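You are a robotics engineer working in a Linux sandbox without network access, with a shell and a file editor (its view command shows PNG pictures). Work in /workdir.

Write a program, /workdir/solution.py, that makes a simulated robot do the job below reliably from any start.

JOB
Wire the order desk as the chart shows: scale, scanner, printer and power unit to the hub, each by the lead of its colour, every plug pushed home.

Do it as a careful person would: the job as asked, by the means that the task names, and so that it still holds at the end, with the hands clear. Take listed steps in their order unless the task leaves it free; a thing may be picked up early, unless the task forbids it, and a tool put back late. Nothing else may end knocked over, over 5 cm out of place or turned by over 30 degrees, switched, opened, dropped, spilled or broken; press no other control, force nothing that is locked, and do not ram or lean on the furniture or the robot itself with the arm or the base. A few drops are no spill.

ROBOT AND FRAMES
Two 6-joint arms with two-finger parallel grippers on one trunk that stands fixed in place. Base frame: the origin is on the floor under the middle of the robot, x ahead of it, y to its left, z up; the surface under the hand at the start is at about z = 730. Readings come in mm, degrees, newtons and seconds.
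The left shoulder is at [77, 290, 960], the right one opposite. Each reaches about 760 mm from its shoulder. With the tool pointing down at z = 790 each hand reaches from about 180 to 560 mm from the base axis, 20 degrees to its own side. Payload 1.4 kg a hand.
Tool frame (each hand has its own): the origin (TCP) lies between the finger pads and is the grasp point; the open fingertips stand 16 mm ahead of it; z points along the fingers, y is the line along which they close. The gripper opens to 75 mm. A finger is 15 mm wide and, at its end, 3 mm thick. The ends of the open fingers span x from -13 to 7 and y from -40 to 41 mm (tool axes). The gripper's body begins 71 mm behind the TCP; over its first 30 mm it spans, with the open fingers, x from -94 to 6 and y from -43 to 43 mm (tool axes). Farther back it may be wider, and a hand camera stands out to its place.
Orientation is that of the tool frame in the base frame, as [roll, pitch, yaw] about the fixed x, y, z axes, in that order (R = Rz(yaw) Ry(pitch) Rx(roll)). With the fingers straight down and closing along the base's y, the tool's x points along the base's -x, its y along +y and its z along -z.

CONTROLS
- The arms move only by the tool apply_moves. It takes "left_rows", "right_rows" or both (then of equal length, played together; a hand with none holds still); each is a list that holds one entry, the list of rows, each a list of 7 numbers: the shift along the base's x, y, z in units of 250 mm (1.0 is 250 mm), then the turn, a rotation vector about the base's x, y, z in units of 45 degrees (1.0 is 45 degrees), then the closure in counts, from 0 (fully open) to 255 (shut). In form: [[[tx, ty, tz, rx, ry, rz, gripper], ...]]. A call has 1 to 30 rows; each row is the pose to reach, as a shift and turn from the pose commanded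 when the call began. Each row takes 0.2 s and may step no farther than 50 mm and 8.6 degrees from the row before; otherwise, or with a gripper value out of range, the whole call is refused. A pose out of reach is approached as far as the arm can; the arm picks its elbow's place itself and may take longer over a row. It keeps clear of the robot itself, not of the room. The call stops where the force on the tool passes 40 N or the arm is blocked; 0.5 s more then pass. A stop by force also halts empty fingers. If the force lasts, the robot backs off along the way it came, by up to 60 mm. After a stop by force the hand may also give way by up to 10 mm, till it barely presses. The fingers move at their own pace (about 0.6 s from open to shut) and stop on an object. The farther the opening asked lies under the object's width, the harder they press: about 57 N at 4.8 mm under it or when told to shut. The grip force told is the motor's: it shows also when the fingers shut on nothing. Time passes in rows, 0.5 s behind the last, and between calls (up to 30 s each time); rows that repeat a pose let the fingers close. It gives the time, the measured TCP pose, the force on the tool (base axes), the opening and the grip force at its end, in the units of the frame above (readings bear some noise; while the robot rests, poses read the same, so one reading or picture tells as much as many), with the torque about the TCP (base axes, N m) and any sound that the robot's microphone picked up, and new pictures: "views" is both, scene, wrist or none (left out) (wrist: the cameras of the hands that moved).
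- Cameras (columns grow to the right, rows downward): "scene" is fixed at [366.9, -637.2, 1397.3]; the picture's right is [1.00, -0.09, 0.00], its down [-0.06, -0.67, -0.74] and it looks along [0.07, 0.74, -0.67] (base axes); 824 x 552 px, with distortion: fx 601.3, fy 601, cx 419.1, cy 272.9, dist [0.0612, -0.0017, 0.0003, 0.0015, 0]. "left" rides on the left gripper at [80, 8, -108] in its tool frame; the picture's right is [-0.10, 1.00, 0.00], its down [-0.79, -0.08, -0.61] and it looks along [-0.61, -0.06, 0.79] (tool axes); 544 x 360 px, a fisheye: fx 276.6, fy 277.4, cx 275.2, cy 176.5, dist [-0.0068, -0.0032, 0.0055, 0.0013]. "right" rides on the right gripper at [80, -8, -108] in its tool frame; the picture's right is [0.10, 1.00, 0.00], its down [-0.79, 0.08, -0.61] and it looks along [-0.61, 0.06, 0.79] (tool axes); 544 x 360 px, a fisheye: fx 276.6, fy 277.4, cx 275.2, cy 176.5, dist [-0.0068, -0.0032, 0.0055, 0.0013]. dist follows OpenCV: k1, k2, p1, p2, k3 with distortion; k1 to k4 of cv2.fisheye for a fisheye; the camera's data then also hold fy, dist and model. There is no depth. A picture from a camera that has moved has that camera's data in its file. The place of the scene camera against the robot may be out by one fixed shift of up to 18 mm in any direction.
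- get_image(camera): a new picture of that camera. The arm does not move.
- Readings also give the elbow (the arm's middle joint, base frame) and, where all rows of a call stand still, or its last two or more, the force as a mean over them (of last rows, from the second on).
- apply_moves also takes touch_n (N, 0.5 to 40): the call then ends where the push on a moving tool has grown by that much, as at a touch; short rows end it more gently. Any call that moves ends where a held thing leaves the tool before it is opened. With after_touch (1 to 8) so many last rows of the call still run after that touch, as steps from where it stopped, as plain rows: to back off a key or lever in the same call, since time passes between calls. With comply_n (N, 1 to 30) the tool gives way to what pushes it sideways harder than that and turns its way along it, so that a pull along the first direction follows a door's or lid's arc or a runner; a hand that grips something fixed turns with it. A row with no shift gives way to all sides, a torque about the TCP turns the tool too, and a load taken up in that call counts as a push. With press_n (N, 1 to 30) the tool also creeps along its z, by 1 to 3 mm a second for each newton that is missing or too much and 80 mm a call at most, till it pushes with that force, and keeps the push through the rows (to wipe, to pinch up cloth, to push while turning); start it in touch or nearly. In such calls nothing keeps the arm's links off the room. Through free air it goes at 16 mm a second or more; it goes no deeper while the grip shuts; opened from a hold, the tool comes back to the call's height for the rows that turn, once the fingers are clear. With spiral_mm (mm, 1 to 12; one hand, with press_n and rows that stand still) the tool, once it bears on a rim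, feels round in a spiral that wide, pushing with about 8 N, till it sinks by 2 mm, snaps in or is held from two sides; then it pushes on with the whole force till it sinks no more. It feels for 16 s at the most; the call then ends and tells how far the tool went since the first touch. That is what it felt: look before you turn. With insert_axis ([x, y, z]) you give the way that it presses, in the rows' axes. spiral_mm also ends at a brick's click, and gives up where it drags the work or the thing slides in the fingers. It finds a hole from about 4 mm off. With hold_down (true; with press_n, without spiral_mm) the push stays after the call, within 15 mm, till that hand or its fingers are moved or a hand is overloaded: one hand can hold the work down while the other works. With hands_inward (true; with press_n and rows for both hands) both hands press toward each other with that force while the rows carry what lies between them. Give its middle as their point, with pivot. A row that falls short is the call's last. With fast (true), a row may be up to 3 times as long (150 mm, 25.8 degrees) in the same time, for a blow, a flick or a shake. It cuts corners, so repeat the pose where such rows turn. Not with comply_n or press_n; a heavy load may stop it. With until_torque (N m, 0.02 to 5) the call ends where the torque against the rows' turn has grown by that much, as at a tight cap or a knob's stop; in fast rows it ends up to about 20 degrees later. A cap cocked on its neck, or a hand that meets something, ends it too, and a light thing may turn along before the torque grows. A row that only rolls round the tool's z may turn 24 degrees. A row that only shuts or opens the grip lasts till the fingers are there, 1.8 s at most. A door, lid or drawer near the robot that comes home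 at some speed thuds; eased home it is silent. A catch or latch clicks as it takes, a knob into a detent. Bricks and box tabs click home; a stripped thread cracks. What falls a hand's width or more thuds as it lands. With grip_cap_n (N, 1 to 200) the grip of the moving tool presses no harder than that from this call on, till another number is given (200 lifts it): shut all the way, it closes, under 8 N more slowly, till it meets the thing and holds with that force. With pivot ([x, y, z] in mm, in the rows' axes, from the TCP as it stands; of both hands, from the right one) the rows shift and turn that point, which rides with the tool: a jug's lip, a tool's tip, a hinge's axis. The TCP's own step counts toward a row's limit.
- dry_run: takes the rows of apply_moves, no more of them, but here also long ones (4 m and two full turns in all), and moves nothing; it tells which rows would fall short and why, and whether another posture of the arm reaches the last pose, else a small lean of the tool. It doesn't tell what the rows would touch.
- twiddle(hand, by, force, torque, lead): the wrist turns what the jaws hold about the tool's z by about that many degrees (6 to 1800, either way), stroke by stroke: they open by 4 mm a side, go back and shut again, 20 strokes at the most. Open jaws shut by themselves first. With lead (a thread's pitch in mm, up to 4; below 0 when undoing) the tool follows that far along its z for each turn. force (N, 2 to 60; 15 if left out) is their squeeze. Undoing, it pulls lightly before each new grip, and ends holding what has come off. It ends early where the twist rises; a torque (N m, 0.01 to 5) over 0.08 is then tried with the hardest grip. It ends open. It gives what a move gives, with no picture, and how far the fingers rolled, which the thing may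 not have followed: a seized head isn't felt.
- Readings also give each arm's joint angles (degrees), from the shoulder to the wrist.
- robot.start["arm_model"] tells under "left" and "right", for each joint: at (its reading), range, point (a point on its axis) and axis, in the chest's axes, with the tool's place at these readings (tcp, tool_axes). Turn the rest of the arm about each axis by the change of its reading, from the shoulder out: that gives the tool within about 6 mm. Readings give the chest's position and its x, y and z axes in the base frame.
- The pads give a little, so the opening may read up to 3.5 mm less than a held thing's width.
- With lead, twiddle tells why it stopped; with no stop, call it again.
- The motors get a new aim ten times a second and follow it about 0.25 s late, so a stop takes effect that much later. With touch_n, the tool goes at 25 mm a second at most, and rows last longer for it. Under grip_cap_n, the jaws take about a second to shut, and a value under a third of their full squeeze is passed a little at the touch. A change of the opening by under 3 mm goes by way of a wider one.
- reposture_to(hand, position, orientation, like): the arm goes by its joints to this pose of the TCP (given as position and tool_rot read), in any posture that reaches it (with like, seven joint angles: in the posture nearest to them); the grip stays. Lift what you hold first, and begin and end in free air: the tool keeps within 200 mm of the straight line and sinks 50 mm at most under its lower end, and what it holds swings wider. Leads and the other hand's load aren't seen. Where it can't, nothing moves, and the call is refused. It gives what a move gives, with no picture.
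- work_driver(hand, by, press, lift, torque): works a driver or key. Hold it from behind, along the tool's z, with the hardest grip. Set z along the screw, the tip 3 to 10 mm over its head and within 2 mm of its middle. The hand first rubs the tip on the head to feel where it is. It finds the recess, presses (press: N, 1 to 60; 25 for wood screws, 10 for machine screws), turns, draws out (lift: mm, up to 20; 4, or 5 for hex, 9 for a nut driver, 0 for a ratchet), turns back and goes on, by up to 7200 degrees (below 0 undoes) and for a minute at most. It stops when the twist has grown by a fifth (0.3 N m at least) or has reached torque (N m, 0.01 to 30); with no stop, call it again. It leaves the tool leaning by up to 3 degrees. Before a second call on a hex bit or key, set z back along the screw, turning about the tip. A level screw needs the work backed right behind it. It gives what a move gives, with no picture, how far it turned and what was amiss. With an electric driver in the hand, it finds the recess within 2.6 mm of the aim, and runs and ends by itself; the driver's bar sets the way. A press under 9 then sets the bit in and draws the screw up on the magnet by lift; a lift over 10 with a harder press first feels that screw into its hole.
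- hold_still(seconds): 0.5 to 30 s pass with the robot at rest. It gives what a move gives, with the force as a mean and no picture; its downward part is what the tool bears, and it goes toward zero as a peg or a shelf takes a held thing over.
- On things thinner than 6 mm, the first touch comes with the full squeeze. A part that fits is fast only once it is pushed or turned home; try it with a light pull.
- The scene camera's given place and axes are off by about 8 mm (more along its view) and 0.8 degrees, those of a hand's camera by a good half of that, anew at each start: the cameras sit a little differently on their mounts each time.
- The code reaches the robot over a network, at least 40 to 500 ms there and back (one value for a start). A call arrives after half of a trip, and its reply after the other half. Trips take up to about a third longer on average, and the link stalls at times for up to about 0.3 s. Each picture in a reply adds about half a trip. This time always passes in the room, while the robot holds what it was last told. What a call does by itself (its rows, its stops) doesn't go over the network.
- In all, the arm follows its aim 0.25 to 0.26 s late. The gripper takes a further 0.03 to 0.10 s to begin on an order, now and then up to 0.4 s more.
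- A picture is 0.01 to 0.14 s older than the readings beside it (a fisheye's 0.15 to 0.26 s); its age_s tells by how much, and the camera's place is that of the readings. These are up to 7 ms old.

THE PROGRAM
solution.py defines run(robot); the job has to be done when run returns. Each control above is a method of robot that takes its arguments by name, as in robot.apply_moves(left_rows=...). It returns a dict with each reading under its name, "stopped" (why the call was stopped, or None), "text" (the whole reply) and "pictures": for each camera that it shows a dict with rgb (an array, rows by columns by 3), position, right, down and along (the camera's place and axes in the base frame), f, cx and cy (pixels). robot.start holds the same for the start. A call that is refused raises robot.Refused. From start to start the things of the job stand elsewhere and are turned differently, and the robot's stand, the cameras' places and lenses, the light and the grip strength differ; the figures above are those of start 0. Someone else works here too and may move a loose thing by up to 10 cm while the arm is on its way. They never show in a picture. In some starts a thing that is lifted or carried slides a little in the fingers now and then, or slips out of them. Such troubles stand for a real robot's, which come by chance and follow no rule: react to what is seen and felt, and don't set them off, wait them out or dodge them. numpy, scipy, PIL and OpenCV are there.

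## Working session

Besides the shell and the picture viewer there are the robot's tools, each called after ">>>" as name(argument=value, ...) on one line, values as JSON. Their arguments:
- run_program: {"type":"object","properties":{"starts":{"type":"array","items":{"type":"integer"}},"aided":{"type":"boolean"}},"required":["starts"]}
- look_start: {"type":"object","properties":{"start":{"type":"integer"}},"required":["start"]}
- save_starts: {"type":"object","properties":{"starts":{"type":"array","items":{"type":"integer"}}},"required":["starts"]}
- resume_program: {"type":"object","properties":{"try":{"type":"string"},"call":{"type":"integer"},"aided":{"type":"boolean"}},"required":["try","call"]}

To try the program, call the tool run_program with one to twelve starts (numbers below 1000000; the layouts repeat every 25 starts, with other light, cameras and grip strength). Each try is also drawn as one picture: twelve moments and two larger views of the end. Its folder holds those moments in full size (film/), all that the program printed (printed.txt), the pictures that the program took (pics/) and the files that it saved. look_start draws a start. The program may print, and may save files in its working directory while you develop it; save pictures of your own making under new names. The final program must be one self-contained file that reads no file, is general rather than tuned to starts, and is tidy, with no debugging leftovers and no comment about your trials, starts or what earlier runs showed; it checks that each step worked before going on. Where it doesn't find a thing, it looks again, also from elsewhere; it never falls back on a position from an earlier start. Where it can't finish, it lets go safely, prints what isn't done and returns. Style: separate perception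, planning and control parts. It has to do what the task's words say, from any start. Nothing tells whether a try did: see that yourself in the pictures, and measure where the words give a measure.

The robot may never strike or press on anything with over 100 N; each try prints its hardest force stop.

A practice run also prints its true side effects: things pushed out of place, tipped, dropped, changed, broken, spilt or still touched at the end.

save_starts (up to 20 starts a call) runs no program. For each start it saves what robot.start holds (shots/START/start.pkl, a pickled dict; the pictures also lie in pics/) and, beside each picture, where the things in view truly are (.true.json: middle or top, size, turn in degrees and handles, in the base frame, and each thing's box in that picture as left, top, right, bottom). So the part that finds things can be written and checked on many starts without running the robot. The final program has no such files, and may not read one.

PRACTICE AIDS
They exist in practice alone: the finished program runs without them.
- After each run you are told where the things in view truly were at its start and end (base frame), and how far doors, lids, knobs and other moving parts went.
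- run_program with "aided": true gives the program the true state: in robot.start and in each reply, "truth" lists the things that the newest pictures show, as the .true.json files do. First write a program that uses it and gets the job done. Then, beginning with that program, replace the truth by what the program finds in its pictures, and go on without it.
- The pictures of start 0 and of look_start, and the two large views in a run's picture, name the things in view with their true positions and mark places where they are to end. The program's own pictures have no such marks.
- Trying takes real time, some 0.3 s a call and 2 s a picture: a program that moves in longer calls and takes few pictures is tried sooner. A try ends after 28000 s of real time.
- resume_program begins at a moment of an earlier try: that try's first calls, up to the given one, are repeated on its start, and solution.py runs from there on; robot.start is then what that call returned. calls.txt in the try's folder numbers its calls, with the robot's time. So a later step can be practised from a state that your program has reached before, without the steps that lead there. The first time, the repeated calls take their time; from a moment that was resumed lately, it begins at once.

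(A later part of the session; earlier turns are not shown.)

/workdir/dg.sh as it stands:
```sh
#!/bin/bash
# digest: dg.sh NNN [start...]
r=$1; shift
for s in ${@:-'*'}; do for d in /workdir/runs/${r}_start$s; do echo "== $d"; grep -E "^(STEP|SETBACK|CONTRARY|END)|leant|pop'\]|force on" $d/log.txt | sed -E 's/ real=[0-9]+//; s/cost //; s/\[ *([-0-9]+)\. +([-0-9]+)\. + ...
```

>>> run_program(starts=[129,139,142,125,126,127,130,131,132,134,137,138])

```text
start 129: the program ran to its end; ended at 501 s after 317 calls; force stops 4, the hardest at 40 N; side effects: none; picture: runs/030_start129/film.png
truly, at the start (base frame, mm): red lead middle [337.0, 201.0, 733.0]; red plug middle [432.0, 208.0, 736.0], turned -108.0 degrees; red plug middle [408.0, 140.0, 735.0], turned -108.0 degrees; yellow lead middle [350.0, 362.0, 732.0]; yellow plug middle [442.0, 455.0, 734.0], turned -87.0 degrees; yellow plug middle [452.0, 279.0, 735.0], turned -87.0 degrees; blue lead middle [262.0, -57.0, 732.0]; blue plug middle [366.0, -140.0, 736.0], turned -87.0 degrees; blue plug middle [358.0, 36.0, 736.0], turned -87.0 degrees; white lead middle [401.0, -8.0, 733.0]; white plug middle [492.0, -30.0, 736.0], turned -82.0 degrees; white plug middle [482.0, 41.0, 736.0], turned -82.0 degrees; postal scale middle [622.0, 408.0, 768.0], turned -61.0 degrees; slip printer middle [657.0, -185.0, 794.0], turned -106.0 degrees
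truly, at the end (base frame, mm): red lead middle [435.0, 204.0, 756.0]; red plug middle [523.0, 241.0, 769.0], turned -90.0 degrees; red plug middle [520.0, 169.0, 770.0], turned -90.0 degrees; yellow lead middle [453.0, 222.0, 749.0]; yellow plug middle [568.0, 328.0, 770.0], turned -69.0 degrees; yellow plug middle [521.0, 123.0, 770.0], turned -90.0 degrees; blue lead middle [451.0, -17.0, 749.0]; blue plug middle [571.0, -114.0, 770.0], turned -106.0 degrees; blue plug middle [523.0, 77.0, 770.0], turned -90.0 degrees; white lead middle [435.0, -6.0, 760.0]; white plug middle [521.0, -41.0, 770.0], turned -91.0 degrees; white plug middle [521.0, 31.0, 770.0], turned -90.0 degrees; slip printer middle [658.0, -184.0, 794.0], turned -106.0 degrees; postal scale middle [642.0, 427.0, 768.0], turned -68.0 degrees
0 setbacks; All eight plugs are home.

start 139: the program ran to its end; ended at 459 s after 263 calls; force stops 0; side effects: none; picture: runs/030_start139/film.png
truly, at the start (base frame, mm): red lead middle [301.0, 50.0, 733.0]; red plug middle [392.0, 80.0, 736.0], turned -94.0 degrees; red plug middle [385.0, 8.0, 735.0], turned -94.0 degrees; yellow lead middle [283.0, 213.0, 732.0]; yellow plug middle [369.0, 312.0, 734.0], turned -83.0 degrees; yellow plug middle [390.0, 137.0, 735.0], turned -83.0 degrees; blue lead middle [305.0, -254.0, 732.0]; blue plug middle [374.0, -368.0, 736.0], turned -108.0 degrees; blue plug middle [428.0, -200.0, 736.0], turned -108.0 degrees; white lead middle [321.0, -110.0, 733.0]; white plug middle [415.0, -113.0, 736.0], turned -70.0 degrees; white plug middle [390.0, -46.0, 736.0], turned -70.0 degrees; slip printer middle [554.0, -330.0, 794.0], turned -99.0 degrees; postal scale middle [557.0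, 223.0, 768.0], turned -91.0 degrees
truly, at the end (base frame, mm): red lead middle [385.0, 55.0, 757.0]; red plug middle [473.0, 91.0, 770.0], turned -90.0 degrees; red plug middle [470.0, 19.0, 770.0], turned -90.0 degrees; yellow lead middle [367.0, 65.0, 749.0]; yellow plug middle [450.0, 161.0, 770.0], turned -91.0 degrees; yellow plug middle [470.0, -27.0, 770.0], turned -90.0 degrees; blue lead middle [370.0, -165.0, 748.0]; blue plug middle [459.0, -271.0, 769.0], turned -99.0 degrees; blue plug middle [472.0, -73.0, 770.0], turned -90.0 degrees; white lead middle [385.0, -155.0, 758.0]; white plug middle [471.0, -191.0, 770.0], turned -90.0 degrees; white plug middle [471.0, -119.0, 770.0], turned -91.0 degrees; slip printer middle [554.0, -330.0, 794.0], turned -99.0 degrees; postal scale middle [557.0, 223.0, 768.0], turned -91.0 degrees
0 setbacks; All eight plugs are home.

start 142: the program ran to its end; ended at 579 s after 340 calls; force stops 0; side effects: none; picture: runs/030_start142/film.png
truly, at the start (base frame, mm): red lead middle [351.0, 108.0, 733.0]; red plug middle [437.0, 152.0, 736.0], turned -85.0 degrees; red plug middle [441.0, 80.0, 735.0], turned -85.0 degrees; yellow lead middle [322.0, 211.0, 733.0]; yellow plug middle [424.0, 293.0, 734.0], turned -93.0 degrees; yellow plug middle [415.0, 117.0, 735.0], turned -93.0 degrees; blue lead middle [225.0, -85.0, 733.0]; blue plug middle [318.0, -182.0, 736.0], turned -95.0 degrees; blue plug middle [333.0, -7.0, 736.0], turned -95.0 degrees; white lead middle [350.0, 3.0, 733.0]; white plug middle [439.0, -28.0, 736.0], turned -86.0 degrees; white plug middle [434.0, 44.0, 736.0], turned -86.0 degrees; slip printer middle [558.0, -205.0, 794.0], turned -93.0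 degrees; postal scale middle [615.0, 333.0, 768.0], turned -89.0 degrees
truly, at the end (base frame, mm): red lead middle [387.0, 154.0, 751.0]; red plug middle [473.0, 191.0, 770.0], turned -90.0 degrees; red plug middle [470.0, 119.0, 770.0], turned -90.0 degrees; yellow lead middle [397.0, 176.0, 756.0]; yellow plug middle [510.0, 268.0, 770.0], turned -89.0 degrees; yellow plug middle [470.0, 73.0, 770.0], turned -90.0 degrees; blue lead middle [369.0, -60.0, 749.0]; blue plug middle [458.0, -156.0, 770.0], turned -93.0 degrees; blue plug middle [472.0, 27.0, 771.0], turned -90.0 degrees; white lead middle [385.0, -55.0, 758.0]; white plug middle [471.0, -91.0, 770.0], turned -90.0 degrees; white plug middle [471.0, -19.0, 770.0], turned -90.0 degrees; slip printer middle [558.0, -205.0, 794.0], turned -93.0 degrees; postal scale middle [615.0, 333.0, 768.0], turned -89.0 degrees
2 setbacks; All eight plugs are home.

start 125: the program ran to its end; ended at 576 s after 323 calls; force stops 0; side effects: none; picture: runs/030_start125/film.png
truly, at the start (base frame, mm): red lead middle [350.0, 150.0, 733.0]; red plug middle [445.0, 164.0, 736.0], turned -104.0 degrees; red plug middle [426.0, 95.0, 735.0], turned -103.0 degrees; yellow lead middle [396.0, 335.0, 732.0]; yellow plug middle [500.0, 415.0, 734.0], turned -95.0 degrees; yellow plug middle [486.0, 239.0, 735.0], turned -95.0 degrees; blue lead middle [348.0, -180.0, 732.0]; blue plug middle [433.0, -283.0, 736.0], turned -99.0 degrees; blue plug middle [462.0, -109.0, 736.0], turned -99.0 degrees; white lead middle [397.0, 35.0, 733.0]; white plug middle [477.0, -14.0, 736.0], turned -99.0 degrees; white plug middle [489.0, 56.0, 736.0], turned -100.0 degrees
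truly, at the end (base frame, mm): red lead middle [436.0, 154.0, 754.0]; red plug middle [523.0, 191.0, 770.0], turned -90.0 degrees; red plug middle [521.0, 119.0, 770.0], turned -90.0 degrees; yellow lead middle [458.0, 184.0, 759.0]; yellow plug middle [578.0, 284.0, 770.0], turned -85.0 degrees; yellow plug middle [520.0, 73.0, 770.0], turned -90.0 degrees; blue lead middle [435.0, -71.0, 748.0]; blue plug middle [539.0, -172.0, 770.0], turned -97.0 degrees; blue plug middle [522.0, 27.0, 770.0], turned -89.0 degrees; white lead middle [435.0, -55.0, 759.0]; white plug middle [521.0, -91.0, 770.0], turned -90.0 degrees; white plug middle [521.0, -19.0, 770.0], turned -90.0 degrees; slip printer middle [635.0, -228.0, 794.0], turned -97.0 degrees; postal scale middle [678.0, 357.0, 768.0], turned -85.0 degrees
1 setbacks; All eight plugs are home.

start 126: the program ran to its end; ended at 586 s after 299 calls; force stops 0; side effects: none; picture: runs/030_start126/film.png
truly, at the start (base frame, mm): red lead middle [307.0, -57.0, 736.0]; red plug middle [405.0, -50.0, 736.0], turned -109.0 degrees; red plug middle [374.0, -120.0, 735.0], turned -107.0 degrees; yellow lead middle [244.0, 230.0, 732.0]; yellow plug middle [342.0, 317.0, 734.0], turned -91.0 degrees; yellow plug middle [341.0, 141.0, 735.0], turned -91.0 degrees; blue lead middle [266.0, -309.0, 732.0]; blue plug middle [378.0, -381.0, 736.0], turned -82.0 degrees; blue plug middle [352.0, -207.0, 736.0], turned -82.0 degrees; white lead middle [310.0, -58.0, 733.0]; white plug middle [407.0, -84.0, 736.0], turned -87.0 degrees; white plug middle [384.0, -12.0, 736.0], turned -83.0 degrees; slip printer middle [563.0, -307.0, 794.0], turned -84.0 degrees; postal scale middle [576.0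, 231.0, 768.0], turned -91.0 degrees
truly, at the end (base frame, mm): red lead middle [335.0, 55.0, 757.0]; red plug middle [423.0, 91.0, 770.0], turned -89.0 degrees; red plug middle [420.0, 19.0, 769.0], turned -90.0 degrees; yellow lead middle [354.0, 78.0, 751.0]; yellow plug middle [469.0, 168.0, 771.0], turned -91.0 degrees; yellow plug middle [420.0, -27.0, 770.0], turned -90.0 degrees; blue lead middle [345.0, -181.0, 753.0]; blue plug middle [457.0, -273.0, 770.0], turned -84.0 degrees; blue plug middle [421.0, -73.0, 770.0], turned -91.0 degrees; white lead middle [374.0, -112.0, 786.0]; white plug middle [420.0, -190.0, 770.0], turned -94.0 degrees; white plug middle [421.0, -119.0, 770.0], turned -90.0 degrees; slip printer middle [563.0, -307.0, 794.0], turned -84.0 degrees; postal scale middle [576.0, 231.0, 768.0], turned -91.0 degrees
1 setbacks; All eight plugs are home.

start 127: the program ran to its end; ended at 409 s after 264 calls; force stops 0; side effects: none; picture: runs/030_start127/film.png
truly, at the start (base frame, mm): red lead middle [310.0, -3.0, 733.0]; red plug middle [404.0, -24.0, 736.0], turned -125.0 degrees; red plug middle [361.0, -82.0, 735.0], turned -125.0 degrees; yellow lead middle [275.0, 203.0, 732.0]; yellow plug middle [396.0, 254.0, 734.0], turned -109.0 degrees; yellow plug middle [338.0, 87.0, 735.0], turned -109.0 degrees; blue lead middle [253.0, -359.0, 732.0]; blue plug middle [363.0, -434.0, 736.0], turned -83.0 degrees; blue plug middle [341.0, -259.0, 736.0], turned -83.0 degrees; white lead middle [285.0, -198.0, 733.0]; white plug middle [377.0, -216.0, 736.0], turned -78.0 degrees; white plug middle [363.0, -146.0, 736.0], turned -78.0 degrees; slip printer middle [545.0, -360.0, 794.0], turned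 -91.0 degrees; postal scale middle [591.0, 190.0, 768.0], turned -89.0 degrees
truly, at the end (base frame, mm): red lead middle [385.0, 5.0, 758.0]; red plug middle [473.0, 41.0, 770.0], turned -90.0 degrees; red plug middle [470.0, -31.0, 770.0], turned -90.0 degrees; yellow lead middle [387.0, 26.0, 748.0]; yellow plug middle [486.0, 125.0, 769.0], turned -90.0 degrees; yellow plug middle [470.0, -77.0, 770.0], turned -90.0 degrees; blue lead middle [363.0, -214.0, 748.0]; blue plug middle [443.0, -314.0, 770.0], turned -90.0 degrees; blue plug middle [472.0, -123.0, 770.0], turned -90.0 degrees; white lead middle [385.0, -204.0, 758.0]; white plug middle [471.0, -241.0, 770.0], turned -91.0 degrees; white plug middle [471.0, -169.0, 770.0], turned -90.0 degrees; slip printer middle [545.0, -360.0, 794.0], turned -91.0 degrees; postal scale middle [591.0, 190.0, 768.0], turned -89.0 degrees
0 setbacks; All eight plugs are home.

start 130: the program ran to its end; ended at 437 s after 253 calls; force stops 1, the hardest at 40 N; side effects: none; picture: runs/030_start130/film.png
truly, at the start (base frame, mm): red lead middle [329.0, 176.0, 733.0]; red plug middle [412.0, 224.0, 736.0], turned -82.0 degrees; red plug middle [420.0, 152.0, 735.0], turned -82.0 degrees; yellow lead middle [327.0, 325.0, 732.0]; yellow plug middle [394.0, 438.0, 734.0], turned -73.0 degrees; yellow plug middle [447.0, 271.0, 735.0], turned -73.0 degrees; blue lead middle [322.0, -173.0, 732.0]; blue plug middle [448.0, -218.0, 736.0], turned -68.0 degrees; blue plug middle [384.0, -59.0, 736.0], turned -73.0 degrees; white lead middle [402.0, 3.0, 733.0]; white plug middle [481.0, -49.0, 736.0], turned -102.0 degrees; white plug middle [494.0, 22.0, 736.0], turned -100.0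 degrees; slip printer middle [631.0, -186.0, 794.0], turned -107.0 degrees; postal scale middle [671.0, 379.0, 768.0], turned -87.0 degrees
truly, at the end (base frame, mm): red lead middle [435.0, 205.0, 758.0]; red plug middle [523.0, 241.0, 770.0], turned -90.0 degrees; red plug middle [521.0, 169.0, 770.0], turned -90.0 degrees; yellow lead middle [457.0, 232.0, 750.0]; yellow plug middle [573.0, 325.0, 770.0], turned -91.0 degrees; yellow plug middle [520.0, 123.0, 770.0], turned -90.0 degrees; blue lead middle [438.0, -12.0, 749.0]; blue plug middle [546.0, -113.0, 770.0], turned -107.0 degrees; blue plug middle [522.0, 77.0, 770.0], turned -90.0 degrees; white lead middle [435.0, -5.0, 759.0]; white plug middle [521.0, -41.0, 770.0], turned -90.0 degrees; white plug middle [521.0, 31.0, 770.0], turned -90.0 degrees; slip printer middle [631.0, -185.0, 794.0], turned -107.0 degrees; postal scale middle [681.0, 386.0, 768.0], turned -92.0 degrees
0 setbacks; All eight plugs are home.

start 131: the program ran to its end; ended at 490 s after 271 calls; force stops 0; side effects: none; picture: runs/030_start131/film.png
truly, at the start (base frame, mm): red lead middle [300.0, -64.0, 733.0]; red plug middle [381.0, -14.0, 736.0], turned -80.0 degrees; red plug middle [391.0, -85.0, 735.0], turned -80.0 degrees; yellow lead middle [309.0, 114.0, 732.0]; yellow plug middle [383.0, 223.0, 734.0], turned -77.0 degrees; yellow plug middle [425.0, 52.0, 735.0], turned -76.0 degrees; blue lead middle [265.0, -302.0, 732.0]; blue plug middle [333.0, -416.0, 736.0], turned -108.0 degrees; blue plug middle [388.0, -249.0, 736.0], turned -108.0 degrees; white lead middle [270.0, -165.0, 733.0]; white plug middle [357.0, -202.0, 736.0], turned -90.0 degrees; white plug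 middle [357.0, -130.0, 736.0], turned -90.0 degrees; slip printer middle [567.0, -372.0, 794.0], turned -98.0 degrees; postal scale middle [558.0, 176.0, 768.0], turned -90.0 degrees
truly, at the end (base frame, mm): red lead middle [385.0, 4.0, 758.0]; red plug middle [473.0, 41.0, 770.0], turned -90.0 degrees; red plug middle [470.0, -31.0, 770.0], turned -90.0 degrees; yellow lead middle [368.0, 15.0, 749.0]; yellow plug middle [452.0, 113.0, 770.0], turned -90.0 degrees; yellow plug middle [470.0, -77.0, 770.0], turned -90.0 degrees; blue lead middle [376.0, -214.0, 748.0]; blue plug middle [472.0, -314.0, 769.0], turned -98.0 degrees; blue plug middle [472.0, -123.0, 770.0], turned -90.0 degrees; white lead middle [385.0, -204.0, 758.0]; white plug middle [471.0, -241.0, 770.0], turned -91.0 degrees; white plug middle [471.0, -169.0, 770.0], turned -90.0 degrees; postal scale middle [558.0, 176.0, 768.0], turned -90.0 degrees; slip printer middle [567.0, -372.0, 794.0], turned -98.0 degrees
0 setbacks; All eight plugs are home.

start 132: the program ran to its end; ended at 862 s after 478 calls; force stops 0; side effects: none; picture: runs/030_start132/film.png
truly, at the start (base frame, mm): red lead middle [325.0, 70.0, 733.0]; red plug middle [406.0, 119.0, 736.0], turned -81.0 degrees; red plug middle [416.0, 48.0, 735.0], turned -81.0 degrees; yellow lead middle [214.0, 81.0, 732.0]; yellow plug middle [288.0, 189.0, 734.0], turned -77.0 degrees; yellow plug middle [330.0, 18.0, 735.0], turned -77.0 degrees; blue lead middle [305.0, -373.0, 732.0]; blue plug middle [424.0, -433.0, 736.0], turned -75.0 degrees; blue plug middle [380.0, -263.0, 736.0], turned -75.0 degrees; white lead middle [332.0, -44.0, 733.0]; white plug middle [414.0, -89.0,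 736.0], turned -96.0 degrees; white plug middle [422.0, -18.0, 736.0], turned -96.0 degrees; slip printer middle [568.0, -311.0, 794.0], turned -92.0 degrees; postal scale middle [563.0, 253.0, 768.0], turned -78.0 degrees
truly, at the end (base frame, mm): red lead middle [385.0, 55.0, 758.0]; red plug middle [473.0, 91.0, 770.0], turned -90.0 degrees; red plug middle [471.0, 19.0, 770.0], turned -90.0 degrees; yellow lead middle [379.0, 64.0, 749.0]; yellow plug middle [473.0, 168.0, 770.0], turned -77.0 degrees; yellow plug middle [470.0, -27.0, 770.0], turned -90.0 degrees; blue lead middle [373.0, -172.0, 751.0]; blue plug middle [467.0, -263.0, 770.0], turned -92.0 degrees; blue plug middle [472.0, -74.0, 771.0], turned -88.0 degrees; white lead middle [407.0, -118.0, 769.0]; white plug middle [471.0, -191.0, 770.0], turned -90.0 degrees; white plug middle [471.0, -119.0, 769.0], turned -91.0 degrees; postal scale middle [564.0, 253.0, 768.0], turned -78.0 degrees; slip printer middle [568.0, -311.0, 794.0], turned -92.0 degrees
2 setbacks; All eight plugs are home.

start 134: the program ran to its end; ended at 347 s after 242 calls; force stops 0; side effects: none; picture: runs/030_start134/film.png
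truly, at the start (base frame, mm): red lead middle [372.0, 10.0, 733.0]; red plug middle [452.0, 63.0, 736.0], turned -78.0 degrees; red plug middle [464.0, -7.0, 735.0], turned -78.0 degrees; yellow lead middle [272.0, 95.0, 733.0]; yellow plug middle [353.0, 197.0, 734.0], turned -81.0 degrees; yellow plug middle [384.0, 23.0, 736.0], turned -81.0 degrees; blue lead middle [370.0, -386.0, 732.0]; blue plug middle [502.0, -409.0, 736.0], turned -59.0 degrees; blue plug middle [410.0, -259.0, 736.0], turned -59.0 degrees; white lead middle [368.0, -100.0, 733.0]; white plug middle [455.0, -133.0, 736.0], turned -88.0 degrees; white plug middle [453.0, -61.0, 736.0], turned -88.0 degrees; postal scale middle [595.0, 224.0, 768.0], turned -90.0 degrees; slip printer middle [658.0, -308.0, 794.0], turned -84.0 degrees
truly, at the end (base frame, mm): red lead middle [435.0, 54.0, 757.0]; red plug middle [523.0, 91.0, 770.0], turned -90.0 degrees; red plug middle [520.0, 19.0, 769.0], turned -89.0 degrees; yellow lead middle [412.0, 61.0, 748.0]; yellow plug middle [490.0, 160.0, 769.0], turned -89.0 degrees; yellow plug middle [520.0, -27.0, 770.0], turned -90.0 degrees; blue lead middle [440.0, -176.0, 750.0]; blue plug middle [553.0, -271.0, 770.0], turned -85.0 degrees; blue plug middle [522.0, -73.0, 771.0], turned -90.0 degrees; white lead middle [439.0, -147.0, 754.0]; white plug middle [521.0, -191.0, 770.0], turned -90.0 degrees; white plug middle [521.0, -119.0, 770.0], turned -90.0 degrees; postal scale middle [596.0, 224.0, 768.0], turned -90.0 degrees; slip printer middle [659.0, -306.0, 794.0], turned -85.0 degrees
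0 setbacks; All eight plugs are home.

start 137: the program ran to its end; ended at 697 s after 442 calls; force stops 0; side effects: none; picture: runs/030_start137/film.png
truly, at the start (base frame, mm): red lead middle [387.0, 130.0, 733.0]; red plug middle [483.0, 121.0, 736.0], turned -117.0 degrees; red plug middle [447.0, 58.0, 735.0], turned -117.0 degrees; yellow lead middle [344.0, 296.0, 732.0]; yellow plug middle [449.0, 374.0, 734.0], turned -96.0 degrees; yellow plug middle [433.0, 199.0, 735.0], turned -96.0 degrees; blue lead middle [373.0, -111.0, 732.0]; blue plug middle [470.0, -202.0, 736.0], turned -92.0 degrees; blue plug middle [475.0, -26.0, 736.0], turned -92.0 degrees; white lead middle [412.0, -102.0, 733.0]; white plug middle [492.0, -151.0, 736.0], turned -99.0 degrees; white plug middle [503.0, -80.0, 736.0], turned -99.0 degrees; postal scale middle [637.0, 340.0, 768.0], turned -84.0 degrees
truly, at the end (base frame, mm): red lead middle [449.0, 155.0, 783.0]; red plug middle [522.0, 190.0, 770.0], turned -89.0 degrees; red plug middle [518.0, 123.0, 770.0], turned -103.0 degrees; yellow lead middle [441.0, 178.0, 749.0]; yellow plug middle [542.0, 277.0, 770.0], turned -88.0 degrees; yellow plug middle [520.0, 73.0, 770.0], turned -90.0 degrees; blue lead middle [430.0, -70.0, 748.0]; blue plug middle [529.0, -163.0, 770.0], turned -88.0 degrees; blue plug middle [522.0, 27.0, 770.0], turned -90.0 degrees; white lead middle [435.0, -55.0, 759.0]; white plug middle [521.0, -91.0, 770.0], turned -90.0 degrees; white plug middle [521.0, -19.0, 770.0], turned -90.0 degrees; slip printer middle [633.0, -203.0, 794.0], turned -88.0 degrees; postal scale middle [646.0, 345.0, 768.0], turned -88.0 degrees
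4 setbacks; Not sure that it is home: the red lead's plug in the hub.

start 138: the program ran to its end; ended at 497 s after 291 calls; force stops 0; side effects: none; picture: runs/030_start138/film.png
truly, at the start (base frame, mm): red lead middle [351.0, 13.0, 733.0]; red plug middle [430.0, 66.0, 736.0], turned -78.0 degrees; red plug middle [443.0, -5.0, 735.0], turned -78.0 degrees; yellow lead middle [232.0, 189.0, 732.0]; yellow plug middle [343.0, 259.0, 734.0], turned -100.0 degrees; yellow plug middle [314.0, 85.0, 735.0], turned -100.0 degrees; blue lead middle [318.0, -338.0, 732.0]; blue plug middle [419.0, -424.0, 736.0], turned -89.0 degrees; blue plug middle [417.0, -248.0, 736.0], turned -89.0 degrees; white lead middle [364.0, -146.0, 733.0]; white plug middle [458.0, -144.0, 736.0], turned -66.0 degrees; white plug middle [429.0, -78.0, 736.0], turned -66.0 degrees; slip printer middle [591.0, -318.0, 794.0], turned -94.0 degrees; postal scale middle [567.0, 246.0, 768.0], turned -70.0 degrees
truly, at the end (base frame, mm): red lead middle [385.0, 53.0, 757.0]; red plug middle [473.0, 91.0, 770.0], turned -90.0 degrees; red plug middle [470.0, 19.0, 770.0], turned -90.0 degrees; yellow lead middle [389.0, 72.0, 749.0]; yellow plug middle [491.0, 178.0, 770.0], turned -79.0 degrees; yellow plug middle [470.0, -27.0, 770.0], turned -90.0 degrees; blue lead middle [387.0, -170.0, 748.0]; blue plug middle [493.0, -266.0, 770.0], turned -94.0 degrees; blue plug middle [472.0, -73.0, 770.0], turned -90.0 degrees; white lead middle [385.0, -155.0, 758.0]; white plug middle [471.0, -191.0, 770.0], turned -90.0 degrees; white plug middle [471.0, -119.0, 770.0], turned -90.0 degrees; postal scale middle [583.0, 262.0, 768.0], turned -79.0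 degrees; slip printer middle [591.0, -318.0, 794.0], turned -94.0 degrees
0 setbacks; All eight plugs are home.
```

```bash
cd /workdir && ./dg.sh 030 137 126 132 129 | cut -c1-200; grep GAPS runs/030_start1{37,26,32}/log.txt
```

```text
== /workdir/runs/030_start137
shove
#29 t=45 plug r/sca left tilt 50 0.2 (481,121) yaw -27 
#56 t=88 plug r/hub left tilt 46 0.5 (451,60) yaw -40 
#84 t=132 plug b/hub left tilt 42 0.0 (475,-25) yaw -1 
#112 t=174 plug w/hub right tilt 42 0.0 (506,-80) yaw -10 
   => the plug sits badly in the fingers
#136 t=220 plug w/pow right tilt 42 0.0 (495,-151) yaw -12 
#163 t=267 plug w/hub right tilt 42 0.7 (497,-34) yaw -2 
#191 t=316 plug b/pri right tilt 42 0.2 (472,-196) yaw -26 
#214 t=349 plug y/hub left tilt 42 3.7 (433,199) yaw -5 cr3.7
   => something is in the hand's way
#243 t=391 plug y/sca left tilt 42 0.0 (448,363) yaw -10 
#286 t=458 plug y/hub left tilt 42 1.8 (450,230) yaw 46 
   => the plug does not go in
#349 t=560 plug y/hub right tilt 50 4.7 (455,222) yaw 13 cr1.4
   => the plug sits badly in the fingers
#367 t=588 draw y/hub left tilt 5 6.6 (381,200) yaw 9 SPOT (391,292) 
#383 t=616 plug y/hub left tilt 42 1.6 (445,271) yaw 25 
END t=693 {'snap': 8, 'pop': 0} []
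== /workdir/runs/030_start126
#17 t=24 plug r/sca left tilt 50 0.1 (406,-50) yaw -18 
#48 t=94 plug r/hub left tilt 46 3.0 (363,-98) yaw -62 cw1.7
   => the plug has slid in the fingers
#74 t=158 plug r/hub left tilt 46 0.7 (396,31) yaw -4 
#101 t=217 plug w/pow right tilt 42 0.1 (409,-83) yaw 3 
#129 t=277 plug w/hub right tilt 42 0.6 (376,-33) yaw 44 
#162 t=340 plug y/hub right tilt 42 0.0 (344,141) yaw -1 
#192 t=398 plug y/sca left tilt 42 1.2 (338,268) yaw 60 
#218 t=447 plug b/pri right tilt 42 1.0 (380,-382) yaw 4 
#245 t=495 plug b/hub left tilt 46 6.5 (353,-204) yaw -13 cw5.1
CONTRARY #291 b/hub False
END t=582 {'snap': 8, 'pop': 0} []
== /workdir/runs/030_start132
#15 t=24 move y/sca left tilt 5 4.9 (291,190) yaw 13 SPOT (378,229) 
#34 t=60 draw y/hub left tilt 5 5.5 (228,125) yaw -104 SPOT (270,116) 
   => the fingers do not catch the lead
#52 t=114 plug r/sca left tilt 50 0.0 (406,118) yaw 9 
#81 t=162 plug r/hub left tilt 46 0.0 (456,21) yaw -4 
#115 t=220 plug w/pow right tilt 42 0.0 (417,-90) yaw -6 
#144 t=267 plug w/hub right tilt 42 0.7 (422,-32) yaw 45 
#175 t=320 plug b/pri right tilt 42 0.1 (424,-434) yaw 14 
#198 t=358 draw b/hub right tilt 5 9.2 (311,-161) yaw 36 SPOT (287,-187) sw3.6
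#214 t=392 plug b/hub right tilt 42 5.4 (402,-194) yaw -17 cw5.0 sw10.0
   => the plug does not go in
#323 t=606 draw b/pri right tilt 5 6.1 (299,-186) yaw 105 SPOT (329,-144) sw0.6
#341 t=645 plug b/hub right tilt 42 0.8 (433,-90) yaw 12 
#370 t=693 plug y/sca left tilt 42 0.9 (365,226) yaw 13 
#394 t=730 move y/hub left tilt 35 5.8 (333,19) yaw 0 SPOT (409,-28) cr1.9
#417 t=764 plug y/hub right tilt 42 0.0 (400,-28) yaw -10 
#454 t=819 press w/pow right tilt 42 0.0 (471,-192) yaw -0 
END t=858 {'snap': 8, 'pop': 0} []
== /workdir/runs/030_start129
shove
shove
 #32 t=54 l 10 [519.9, 414.7, 780.2] F [-0.9, 0.1, 0.4] gap 0.0 ['stopped in row 7 (left hand): the force on the tool pa
shove
 #41 t=71 l 10 [519.6, 419.0, 780.1] F [1.1, -0.6, 0.1] gap 0.0 ['stopped in row 7 (left hand): the force on the tool pa
shove
 #50 t=88 l 10 [521.6, 417.9, 779.8] F [0.3, -0.4, 0.5] gap 0.0 ['stopped in row 7 (left hand): the force on the tool pa
shove
 #59 t=105 l 10 [523.3, 425.4, 779.0] F [0.5, -0.6, -0.1] gap 0.0 ['stopped in row 7 (left hand): the force on the tool 
#64 t=112 plug r/hub left tilt 46 0.4 (410,142) yaw -18 
#92 t=156 plug r/sca left tilt 50 0.0 (472,238) yaw 12 
#133 t=226 plug w/hub right tilt 42 0.0 (483,43) yaw 6 
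#161 t=266 plug w/pow right tilt 42 0.0 (495,-31) yaw -0 
#191 t=310 plug y/hub left tilt 42 0.0 (455,282) yaw 3 
#228 t=368 plug y/sca left tilt 42 1.1 (442,418) yaw 59 
#254 t=410 plug b/hub left tilt 42 0.0 (358,39) yaw 3 
#279 t=447 plug b/pri right tilt 42 0.7 (371,-133) yaw -43 
END t=497 {'snap': 8, 'pop': 0} []
runs/030_start137/log.txt:GAPS y/sca 0.1 b/pri -0.8 w/pow -0.1 y/hub -0.7 b/hub 0.4 r/sca 0.3 w/hub 0.2
runs/030_start126/log.txt:GAPS w/pow -0.2 r/hub 0.3 b/pri -0.5 y/sca -0.5 r/sca -0.2 b/hub 1.2 w/hub 0.1 y/hub -0.6
runs/030_start132/log.txt:GAPS b/pri -0.6 y/sca 0.0 r/hub -0.6 w/pow 0.1 y/hub -0.4 b/hub -0.4 r/sca -0.6 w/hub 0.8
```

View /workdir/runs/030_start137/film.png

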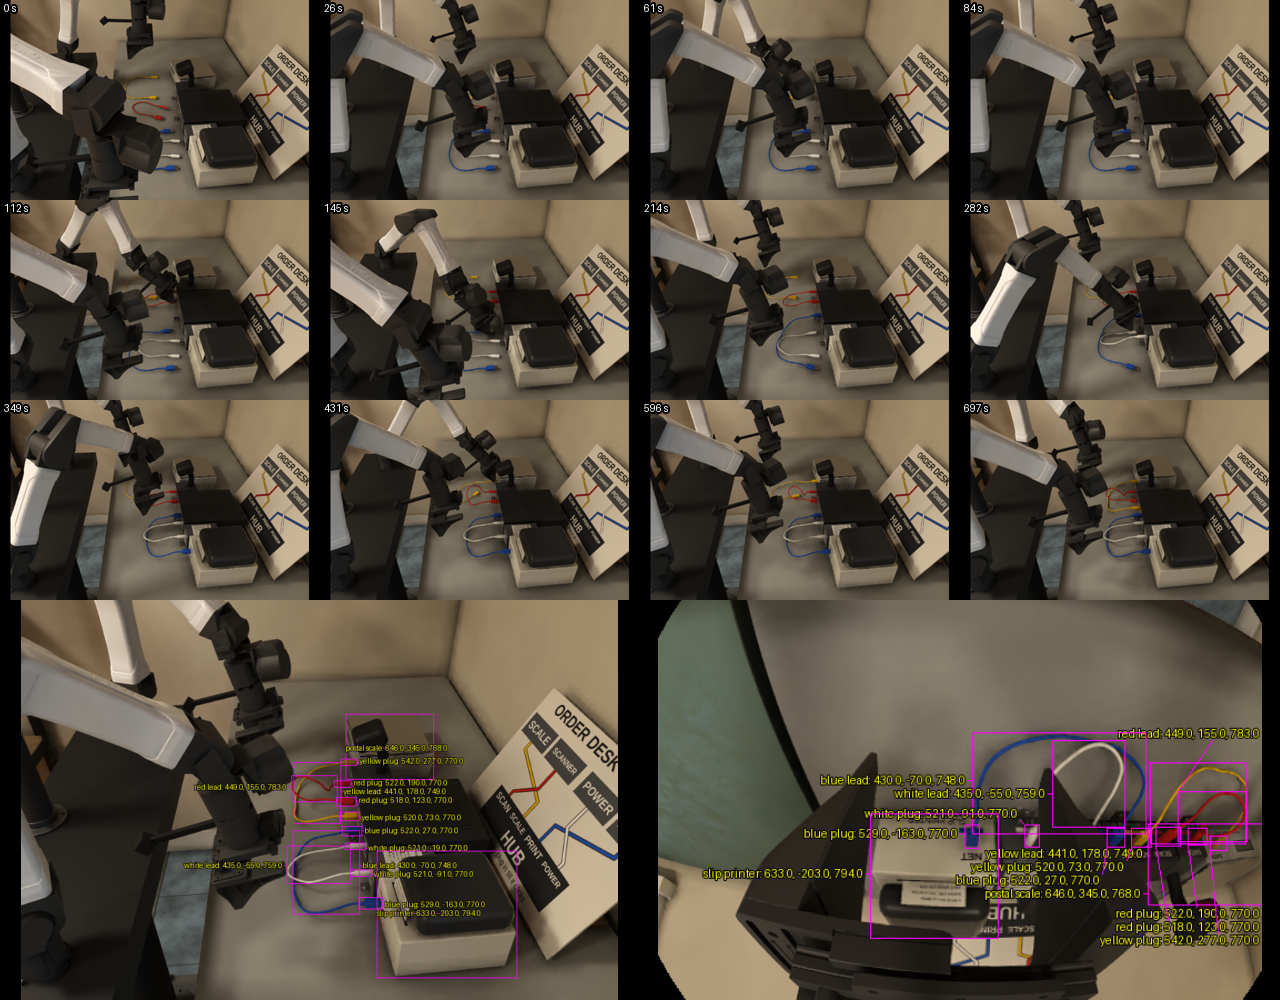

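```bash
cd /workdir && tail -32 runs/030_start137/log.txt | cut -c1-200; cat /tmp/show.py; cat src/h_find.py
```

```text
    #423 t=670 r 6 [385.5, -18.6, 867.8] F [-0.9, -1.6, -0.2] gap 74.9 
   look #424 r {'hub': 13, 'scanner': 7, 'power': 4, 'printer': 4, 'scale': 5} [-0.31  0.25  0.55 -0.5  -4.33 -1.75]
  station l 200 175 10 20
    #425 t=672 r 5 [316.5, -115.9, 870.6] F [1.6, 0.5, 0.4] gap 74.9 
    #426 t=674 l 6 [361.4, 250.3, 869.4] F [-1.4, -0.2, -0.1] gap 74.9 
   look #427 l {'hub': 19, 'power': 5, 'scale': 22} [ 1.12  1.62  0.18 -2.24  1.44  1.75]
  station l 20 175 10 0
    #428 t=676 r 6 [311.9, -278.9, 876.1] F [0.5, 0.4, 0.7] gap 74.9 
    #429 t=678 l 7 [362.9, 67.2, 868.0] F [-0.3, 0.2, -0.8] gap 74.9 
   look #430 l {'hub': 20, 'printer': 7, 'scale': 22} [ 2.08  0.6   0.    1.05  6.01 -1.01]
  station r 30 175 10 -10
    #431 t=681 l 10 [308.4, 425.9, 872.9] F [2.1, 0.4, -0.5] gap 74.9 
    #432 t=684 r 12 [358.9, 82.4, 871.3] F [-1.3, -1.9, -0.8] gap 74.9 
   look #433 r {'hub': 19, 'scale': 26} [-0.78  0.62  0.51  0.75 -5.21 -1.53]
  station l 390 175 10 0
    #434 t=686 r 7 [307.0, -113.4, 873.3] F [1.9, 1.3, 0.7] gap 74.9 
    #435 t=688 l 4 [356.0, 434.0, 871.0] F [-1.5, 0.2, -0.7] gap 74.9 
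   look #436 l {'hub': 5, 'scanner': 10, 'scale': 11} [-0.63  2.08  0.03 -1.79 -2.57  2.13]
  station l 260 130 25 20
    #437 t=690 l 6 [406.2, 314.1, 870.6] F [0.7, 0.1, 0.5] gap 74.9 
   look #438 l {'hub': 13, 'scanner': 8, 'scale': 18} [ 0.67  1.86  0.22 -3.52 -0.73 -0.98]
  station l 160 130 5 -20
    #439 t=693 l 9 [409.2, 209.5, 870.3] F [-1.3, 0.4, 0.1] gap 74.9 
   look #440 l {'hub': 7, 'scanner': 5, 'scale': 15} [ 1.28  1.38  0.24 -0.59  3.38  1.1 ]
PLUGS  missing []
 dips [('b', 'w', 181, 1.0), ('b', 'w', 233, 1.0)] gaps y/sca 0.1 b/pri -0.8 w/pow -0.1 y/hub -0.7 b/hub 0.4 r/sca 0.3 w/hub 0.2
 map ['printer', 'bank', 'scale'] [[543.1, -161.7, 2.8], [535.4, 50.2, 0.4], [556.7, 278.8, 2.4]]
 options rest 0.0 [] 
GAPS y/sca 0.1 b/pri -0.8 w/pow -0.1 y/hub -0.7 b/hub 0.4 r/sca 0.3 w/hub 0.2
END t=693 real=1533 {'snap': 8, 'pop': 0} []
    #441 t=696 l 5 [314.2, 208.9, 869.3] F [2.1, -0.6, -0.3] gap 74.9 
    #442 t=697 r 3 [309.4, -191.3, 872.9] F [0.3, 0.5, -0.7] gap 74.9 
import sys
exec(open('/workdir/rv.py').read())
r=Run(sys.argv[1]);ims=[]
for n in sys.argv[2:]:
    n=int(n);n=min(r.by,key=lambda k:abs(k-n))
    im=cv2.imread(r.files[n])[::-1,::-1].copy();cv2.putText(im,str(n),(4,18),0,.6,(0,255,255),2);ims.append(im)
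grid(ims,3 if len(ims)>4 else 2)


@dataclass(eq=False)
class Plug:
    """A plug as seen: `score` tells how well (0 to 1), `grain` how finely (mm to the pixel).

    One whose place is only foreseen has a `doubt` (mm).
    """
    colour: str
    shape: Shape
    pose: Pose
    score: float = 1.0
    grain: float = 0.0
    doubt: float = 0.0

    @property
    def middle(self):
        return self.pose.out([-self.shape.length / 2, 0, 0])

    @property
    def tip(self):
        return self.pose.out([self.shape.tip, 0, 0])

    @property
    def boot(self):
        """Where the bare lead begins."""
        return self.pose.out([-self.shape.length - Shape.BOOT, 0, 0])

    @property
    def raised(self):
        return is_raised(self.pose)


def is_raised(pose):
    """Whether a plug with this pose is in a socket rather than on the desk."""
    return pose.p[2] > DESK_Z + SOCKET_HEIGHT - 10


def seated_plug(desk, port):
    return Plug(port.colour, port.shape, desk.socket(port))


def lying(shape, middle, yaw):
    """Pose of a plug that lies on the desk with the middle of its body over a point."""
    R = heading(yaw)
    return Pose(R, np.array([middle[0], middle[1], DESK_Z + shape.height / 2 + 0.4]) + R[:, 0] * shape.length / 2)


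def draw_boxes(canvas, view, boxes):
    """Fills what convex things (given by their corners) hide of a picture."""
    for corners in boxes:
        inner = np.linspace(0, 1, 5)[:, None, None, None]
        points = view.camera.into((corners[:, None] * inner + corners[None] * (1 - inner)).reshape(-1, 3))
        points = points[points[:, 2] > 0.25 * np.linalg.norm(points, axis=1)]
        if len(points) > 3:
            fill_hull(canvas, view.lens.pixel(points))


def covers(view, desk):
    """For each colour, how much of each pixel its lead covers; and which pixels show the bare desk or leads."""
    blocked = view.hidden.astype(np.uint8)
    draw_boxes(blocked, view, desk.boxes())
    rays = view.lens.rays @ view.camera.R.T
    ground = view.camera.p + rays * ((DESK_Z - view.camera.p[2]) / np.minimum(rays[..., 2], -1e-3))[..., None]
    local = desk.pose("bank").into(ground)
    clear = (blocked == 0) & (local[..., 0] > -300) & (local[..., 0] < 90) & (np.abs(local[..., 1] - 30) < 480)
    found, coloured = {}, np.zeros_like(clear)
    for colour in ("red", "yellow", "blue"):
        tinted = (cv2.GaussianBlur(tints(view)[colour], (0, 0), 0.8) > 0.17) & clear
        strength = contrast(view, colour)
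        full = cv2.dilate(cv2.GaussianBlur(strength, (0, 0), 1.0), np.ones((9, 9)))
        found[colour] = np.clip((strength / np.maximum(full, 0.25) - 0.2) / 0.45, 0, 1) * tinted
        coloured |= tinted
    pale = cv2.GaussianBlur(contrast(view, "white"), (0, 0), 0.6)
    bare = clear & ~ndimage.binary_dilation(coloured, iterations=3) & (pale > 0.5)
    for _ in range(3):
        plain = cv2.GaussianBlur(pale * bare, (0, 0), 12) / (cv2.GaussianBlur(bare.astype(np.float32), (0, 0), 12) + 1e-4)
        strength = pale / np.maximum(plain, 0.5) - 1
        bare &= ~ndimage.binary_dilation(strength > 0.15, iterations=2)
    full = cv2.dilate(strength * clear, np.ones((9, 9)))
    found["white"] = np.clip((strength / np.maximum(full, 0.4) - 0.2) / 0.4, 0, 1) * (clear & ~coloured)
    for port in filter(desk.knows, desk.seated):
        mask = np.zeros_like(blocked)
        fill_hull(mask, view.pixel(desk.socket(port).out(port.shape.body * [1.1, 1.3, 1.3])))
        found[port.colour][mask > 0] = 0
    return {colour: cover.astype(np.float32) for colour, cover in found.items()}, clear


def from_above(view, image, low, size, grain=1.0, z=DESK_Z + 5.0):
    """A picture laid out on a level: rows run along x, columns along y, from the corner `low`."""
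    x, y = np.meshgrid(*(low[k] + grain * np.arange(size[k]) for k in (0, 1)), indexing="ij")
    return sample(image, view.pixel(np.stack([x, y, np.full_like(x, z)], -1)))


def plug_stencil(shape, yaw, ray, half=36):
    """Weights that score a lying plug's look from above along a ray: its parts count for, their surround against."""
    pose = lying(shape, (0, 0), yaw)
    parts = []
    for points in (shape.body, np.vstack([shape.boot, shape.tail]), shape.tail * [-1, 1, 1] - [shape.length, 0, 0]):
        points = pose.out(points)
        flat = points[:, :2] + ray[:2] * ((DESK_Z + 5.0 - points[:, 2]) / ray[2])[:, None]
        canvas = np.zeros((2 * half + 1,) * 2, np.uint8)
        fill_hull(canvas, flat[:, ::-1] + half)
        parts.append(canvas)
    body, tail, nose = parts
    disc = cv2.getStructuringElement(cv2.MORPH_ELLIPSE, (9, 9))
    surround = cv2.dilate(body, disc) & ~body & ~cv2.dilate(tail, disc[2:7, 2:7]) & 1
    tail = tail & ~body & 1
    return sum(weight * part.astype(np.float32) / max(int(part.sum()), 1)
               for weight, part in ((0.8, body), (0.2, tail), (-0.8, surround), (-0.2, nose)))


def trails(view, cover, shape, pose):
    """How plainly a lead leaves a plug at its rear and not at its tip: 1 if so, -1 if the other way round."""
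    angles, radii = np.meshgrid(np.radians(np.arange(-44, 45, 2)), (33, 37, 41, 45))
    fan = np.stack([radii * np.cos(angles), radii * np.sin(angles), np.full(radii.shape, 2.0 - shape.height / 2)], -1)
    rear, tip = (sample(cover, view.pixel(pose.out(fan * [way, 1, 1] - [shape.length / 2, 0, 0]))).max(1).mean() for way in (-1, 1))
    return rear - tip


def find_plugs(view, cover, colour, shapes):
    """The lying plugs of one colour in a picture. For each place, every shape that may lie there."""
    low = view.camera.p[:2] - 400
    top = from_above(view, cover, low, (800, 800))
    thick = cv2.GaussianBlur(top, (0, 0), 4.0)
    peaks = np.argwhere((thick == cv2.dilate(thick, np.ones((25, 25)))) & (thick > 0.5))
    top = np.pad(top, 48)
    plugs, tried = [], []
    for row, column in peaks[np.argsort(-thick[tuple(peaks.T)])]:
        spot = np.array([low[0] + row, low[1] + column, DESK_Z + 5.0])
        ray = spot - view.camera.p
        grain = ray @ ray / -ray[2] / view.lens.f[0]
        if grain > 2.3 or len(tried) > 7 or any(np.linalg.norm(other - spot) < 10 for other in tried):
            continue
        tried.append(spot)
        window = top[row:row + 97, column:column + 97]
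        for shape in shapes:
            def match(yaw):
                scores = cv2.matchTemplate(window, plug_stencil(shape, yaw, ray), cv2.TM_CCORR)
                return scores.max(), yaw, np.unravel_index(np.argmax(scores), scores.shape)

            coarse = sorted(map(match, range(-180, 180, 15)), reverse=True)
            other_way = next(entry for entry in coarse if abs(wrap(entry[1] - coarse[0][1])) > 120)
            fits = []
            for _, yaw, _ in (coarse[0], other_way):
                score, yaw, at = max(map(match, range(yaw - 9, yaw + 10, 3)))
                if score > 0.4:
                    pose = lying(shape, spot[:2] + at - 12, yaw)
                    pose, share = fit_plug(view, colour, shape, pose, (3, 1.5, 6, 5, 4, 0.3), (6, 4, 2) if grain < 1.5 else (4, 2))
                    score = 0.5 * (score + share) + 0.1 * (trails(view, cover, shape, pose) - 1)
                    fits.append(Plug(colour, shape, pose, score - 0.06 * (pose.R[0, 0] < -0.3), grain))
            plugs += sorted(fits, key=lambda plug: plug.score)[-1:]
    return [plug for plug in plugs if plug.score > 0.55]


def refound(view, plug, doubt):
    """A lying plug as a new picture shows it, within about `doubt` mm of where it was; or None."""
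    pose, share = fit_plug(view, plug.colour, plug.shape, plug.pose, (2, 1, 2 * doubt, doubt, doubt, 0.3), (2 + 2 * doubt, 3, 2))
    return replace(plug, pose=pose, score=share) if share > 0.65 else None


def filled(view, desk, port):
    """Whether a picture shows a plug in a port's socket; None where it cannot tell."""
    socket = desk.socket(port)
    eye = socket.into(view.camera.p)
    if not view.located or np.linalg.norm(eye) > 340 or abs(eye[1]) > -0.9 * eye[0]:
        return None
    if sum(count for name, count in view.good.items() if FRONTS[name].body == FRONTS[port.device].body) < 2:
        return None
    reach = min(14.0, -11 * eye[0] / max(eye[2], 1.0))
    body = [(x, y, port.shape.height / 2 - 1) for x in np.linspace(-reach, -3, 5) for y in (-2.5, 0, 2.5)]
    pixels = view.pixel(socket.out(body + [(0, y, z) for y in (-14, 14) for z in (2, 5)]))
    if not view.lens.holds(pixels, 3).all() or sample(ndimage.binary_dilation(view.hidden, iterations=3) * 1.0, pixels[None]).any():
        return None
    values = sample(contrast(view, port.colour), pixels[None])[0]
    excess = np.median(values[:len(body)]) - np.median(values[len(body):])
    return True if excess > 0.3 else False if excess < 0.2 else None


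def find_seated(view, desk, port):
    """The plug in a port's socket, which may stand out of it, or None."""
    fits = [fit_plug(view, port.colour, port.shape, desk.socket(port) @ Pose(None, [-out, 0, 0]), (0.5, 1, 1, 3, 0.7, 0.7), (3, 2))
            for out in (0, 4, 8)]
    pose, share = max(fits, key=lambda fit: fit[1])
    return Plug(port.colour, port.shape, pose, share) if share > 0.45 else None


def standing_out(view, desk, port):
    """How far a plug stands out of its socket; None unless a picture shows it well from behind."""
    socket = desk.socket(port)
    plug = find_seated(view, desk, port) if abs(socket.into(view.camera.p)[1]) < 60 else None
    return port.shape.sunk - socket.into(plug.pose.p)[0] if plug is not None and plug.score > 0.65 else None


class Sighting:
    """What one picture shows of the leads that lie on the desk, and of the sockets: whether each is filled, and how deep."""

    def __init__(self, view, desk, colours=tuple(WIRING)):
        self.view = view
        self.covers, self.clear = covers(view, desk)
        self.plugs = []
        for colour in colours:
            shapes = {port.shape for port in PORTS if port.colour == colour and port not in desk.seated}
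            self.plugs += find_plugs(view, self.covers[colour], colour, shapes) if shapes else []
        self.miss_maps = {colour: self._miss_map(colour) for colour in colours}
        sockets = {port: filled(view, desk, port) for port in filter(desk.knows, PORTS)}
        self.sockets = {port: seen for port, seen in sockets.items() if seen is not None}
        gaps = {port: standing_out(view, desk, port) for port in desk.seated if sockets.get(port)}
        self.gaps = {port: gap for port, gap in gaps.items() if gap is not None}

    def _miss_map(self, colour):
        own = self.covers[colour]
        far = cv2.distanceTransform((own < 0.5).astype(np.uint8), cv2.DIST_L2, 3)
        miss = 0.5 * np.clip(1 - cv2.GaussianBlur(own, (0, 0), 1.5) / 0.8, 0, 1) + 0.5 * np.minimum(far / 10, 1)
        others = cv2.dilate(sum(cover for other, cover in self.covers.items() if other != colour), np.ones((3, 3)))
        seen = cv2.erode((self.clear & self.view.lens.usable).astype(np.float32), np.ones((5, 5)))
        return np.dstack([np.where(others > 0.5, np.minimum(miss, 0.45), miss), seen])

    def misses(self, colour, points):
        """How little a lead of this colour shows at some points (0 to 1), and how well this picture tells."""
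        miss, seen = sample(self.miss_maps[colour], self.view.pixel(points)[None])[0].T
        return miss, seen * np.clip((330 - np.linalg.norm((points - self.view.camera.p)[:, :2], axis=1)) / 120, 0, 1)


def seen_again(view, desk, plug):
    """A lying plug as a closer picture shows it; None if it has gone, or turns out to be of another kind."""
    found = [other for other in Sighting(view, desk, [plug.colour]).plugs
             if np.linalg.norm(other.middle - plug.middle) < 30 and (other.score > 0.75 or other.pose.R[:, 0] @ plug.pose.R[:, 0] > 0.8)]
    tracked = refound(view, plug, 3.0)
    if tracked is not None:
        found.append(replace(tracked, score=0.85 * tracked.score))
    best = max(found, key=lambda other: other.score + 0.08 * (other.shape is plug.shape), default=None)
    return best if best is not None and best.shape is plug.shape else None


def loose_plugs(sightings, ports):
    """The plugs for these ports, as {port: plug}. Of two like plugs the left one is for the left port."""
    chosen = {}
    for colour in WIRING:
        wanted = [port for port in ports if port.colour == colour]
        seen = [plug for sighting in sightings for plug in sighting.plugs if plug.colour == colour]
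        options = [[None] + [plug for plug in seen if plug.shape is port.shape] for port in wanted]
        best, pick = 0.0, ()
        for plugs in itertools.product(*options):
            found = [plug for plug in plugs if plug is not None]
            if len(found) == 2 and np.linalg.norm(found[0].middle - found[1].middle) < 18:
                continue
            merit = sum(plug.score - 0.08 * plug.grain - 0.4 for plug in found)
            if merit > best:
                best, pick = merit, plugs
        if len(pick) == 2 and wanted[0].shape is wanted[1].shape and None not in pick:
            pick = sorted(pick, key=lambda plug: -plug.middle[1])
        chosen.update({port: plug for port, plug in zip(wanted, pick) if plug is not None})
    return chosen
```

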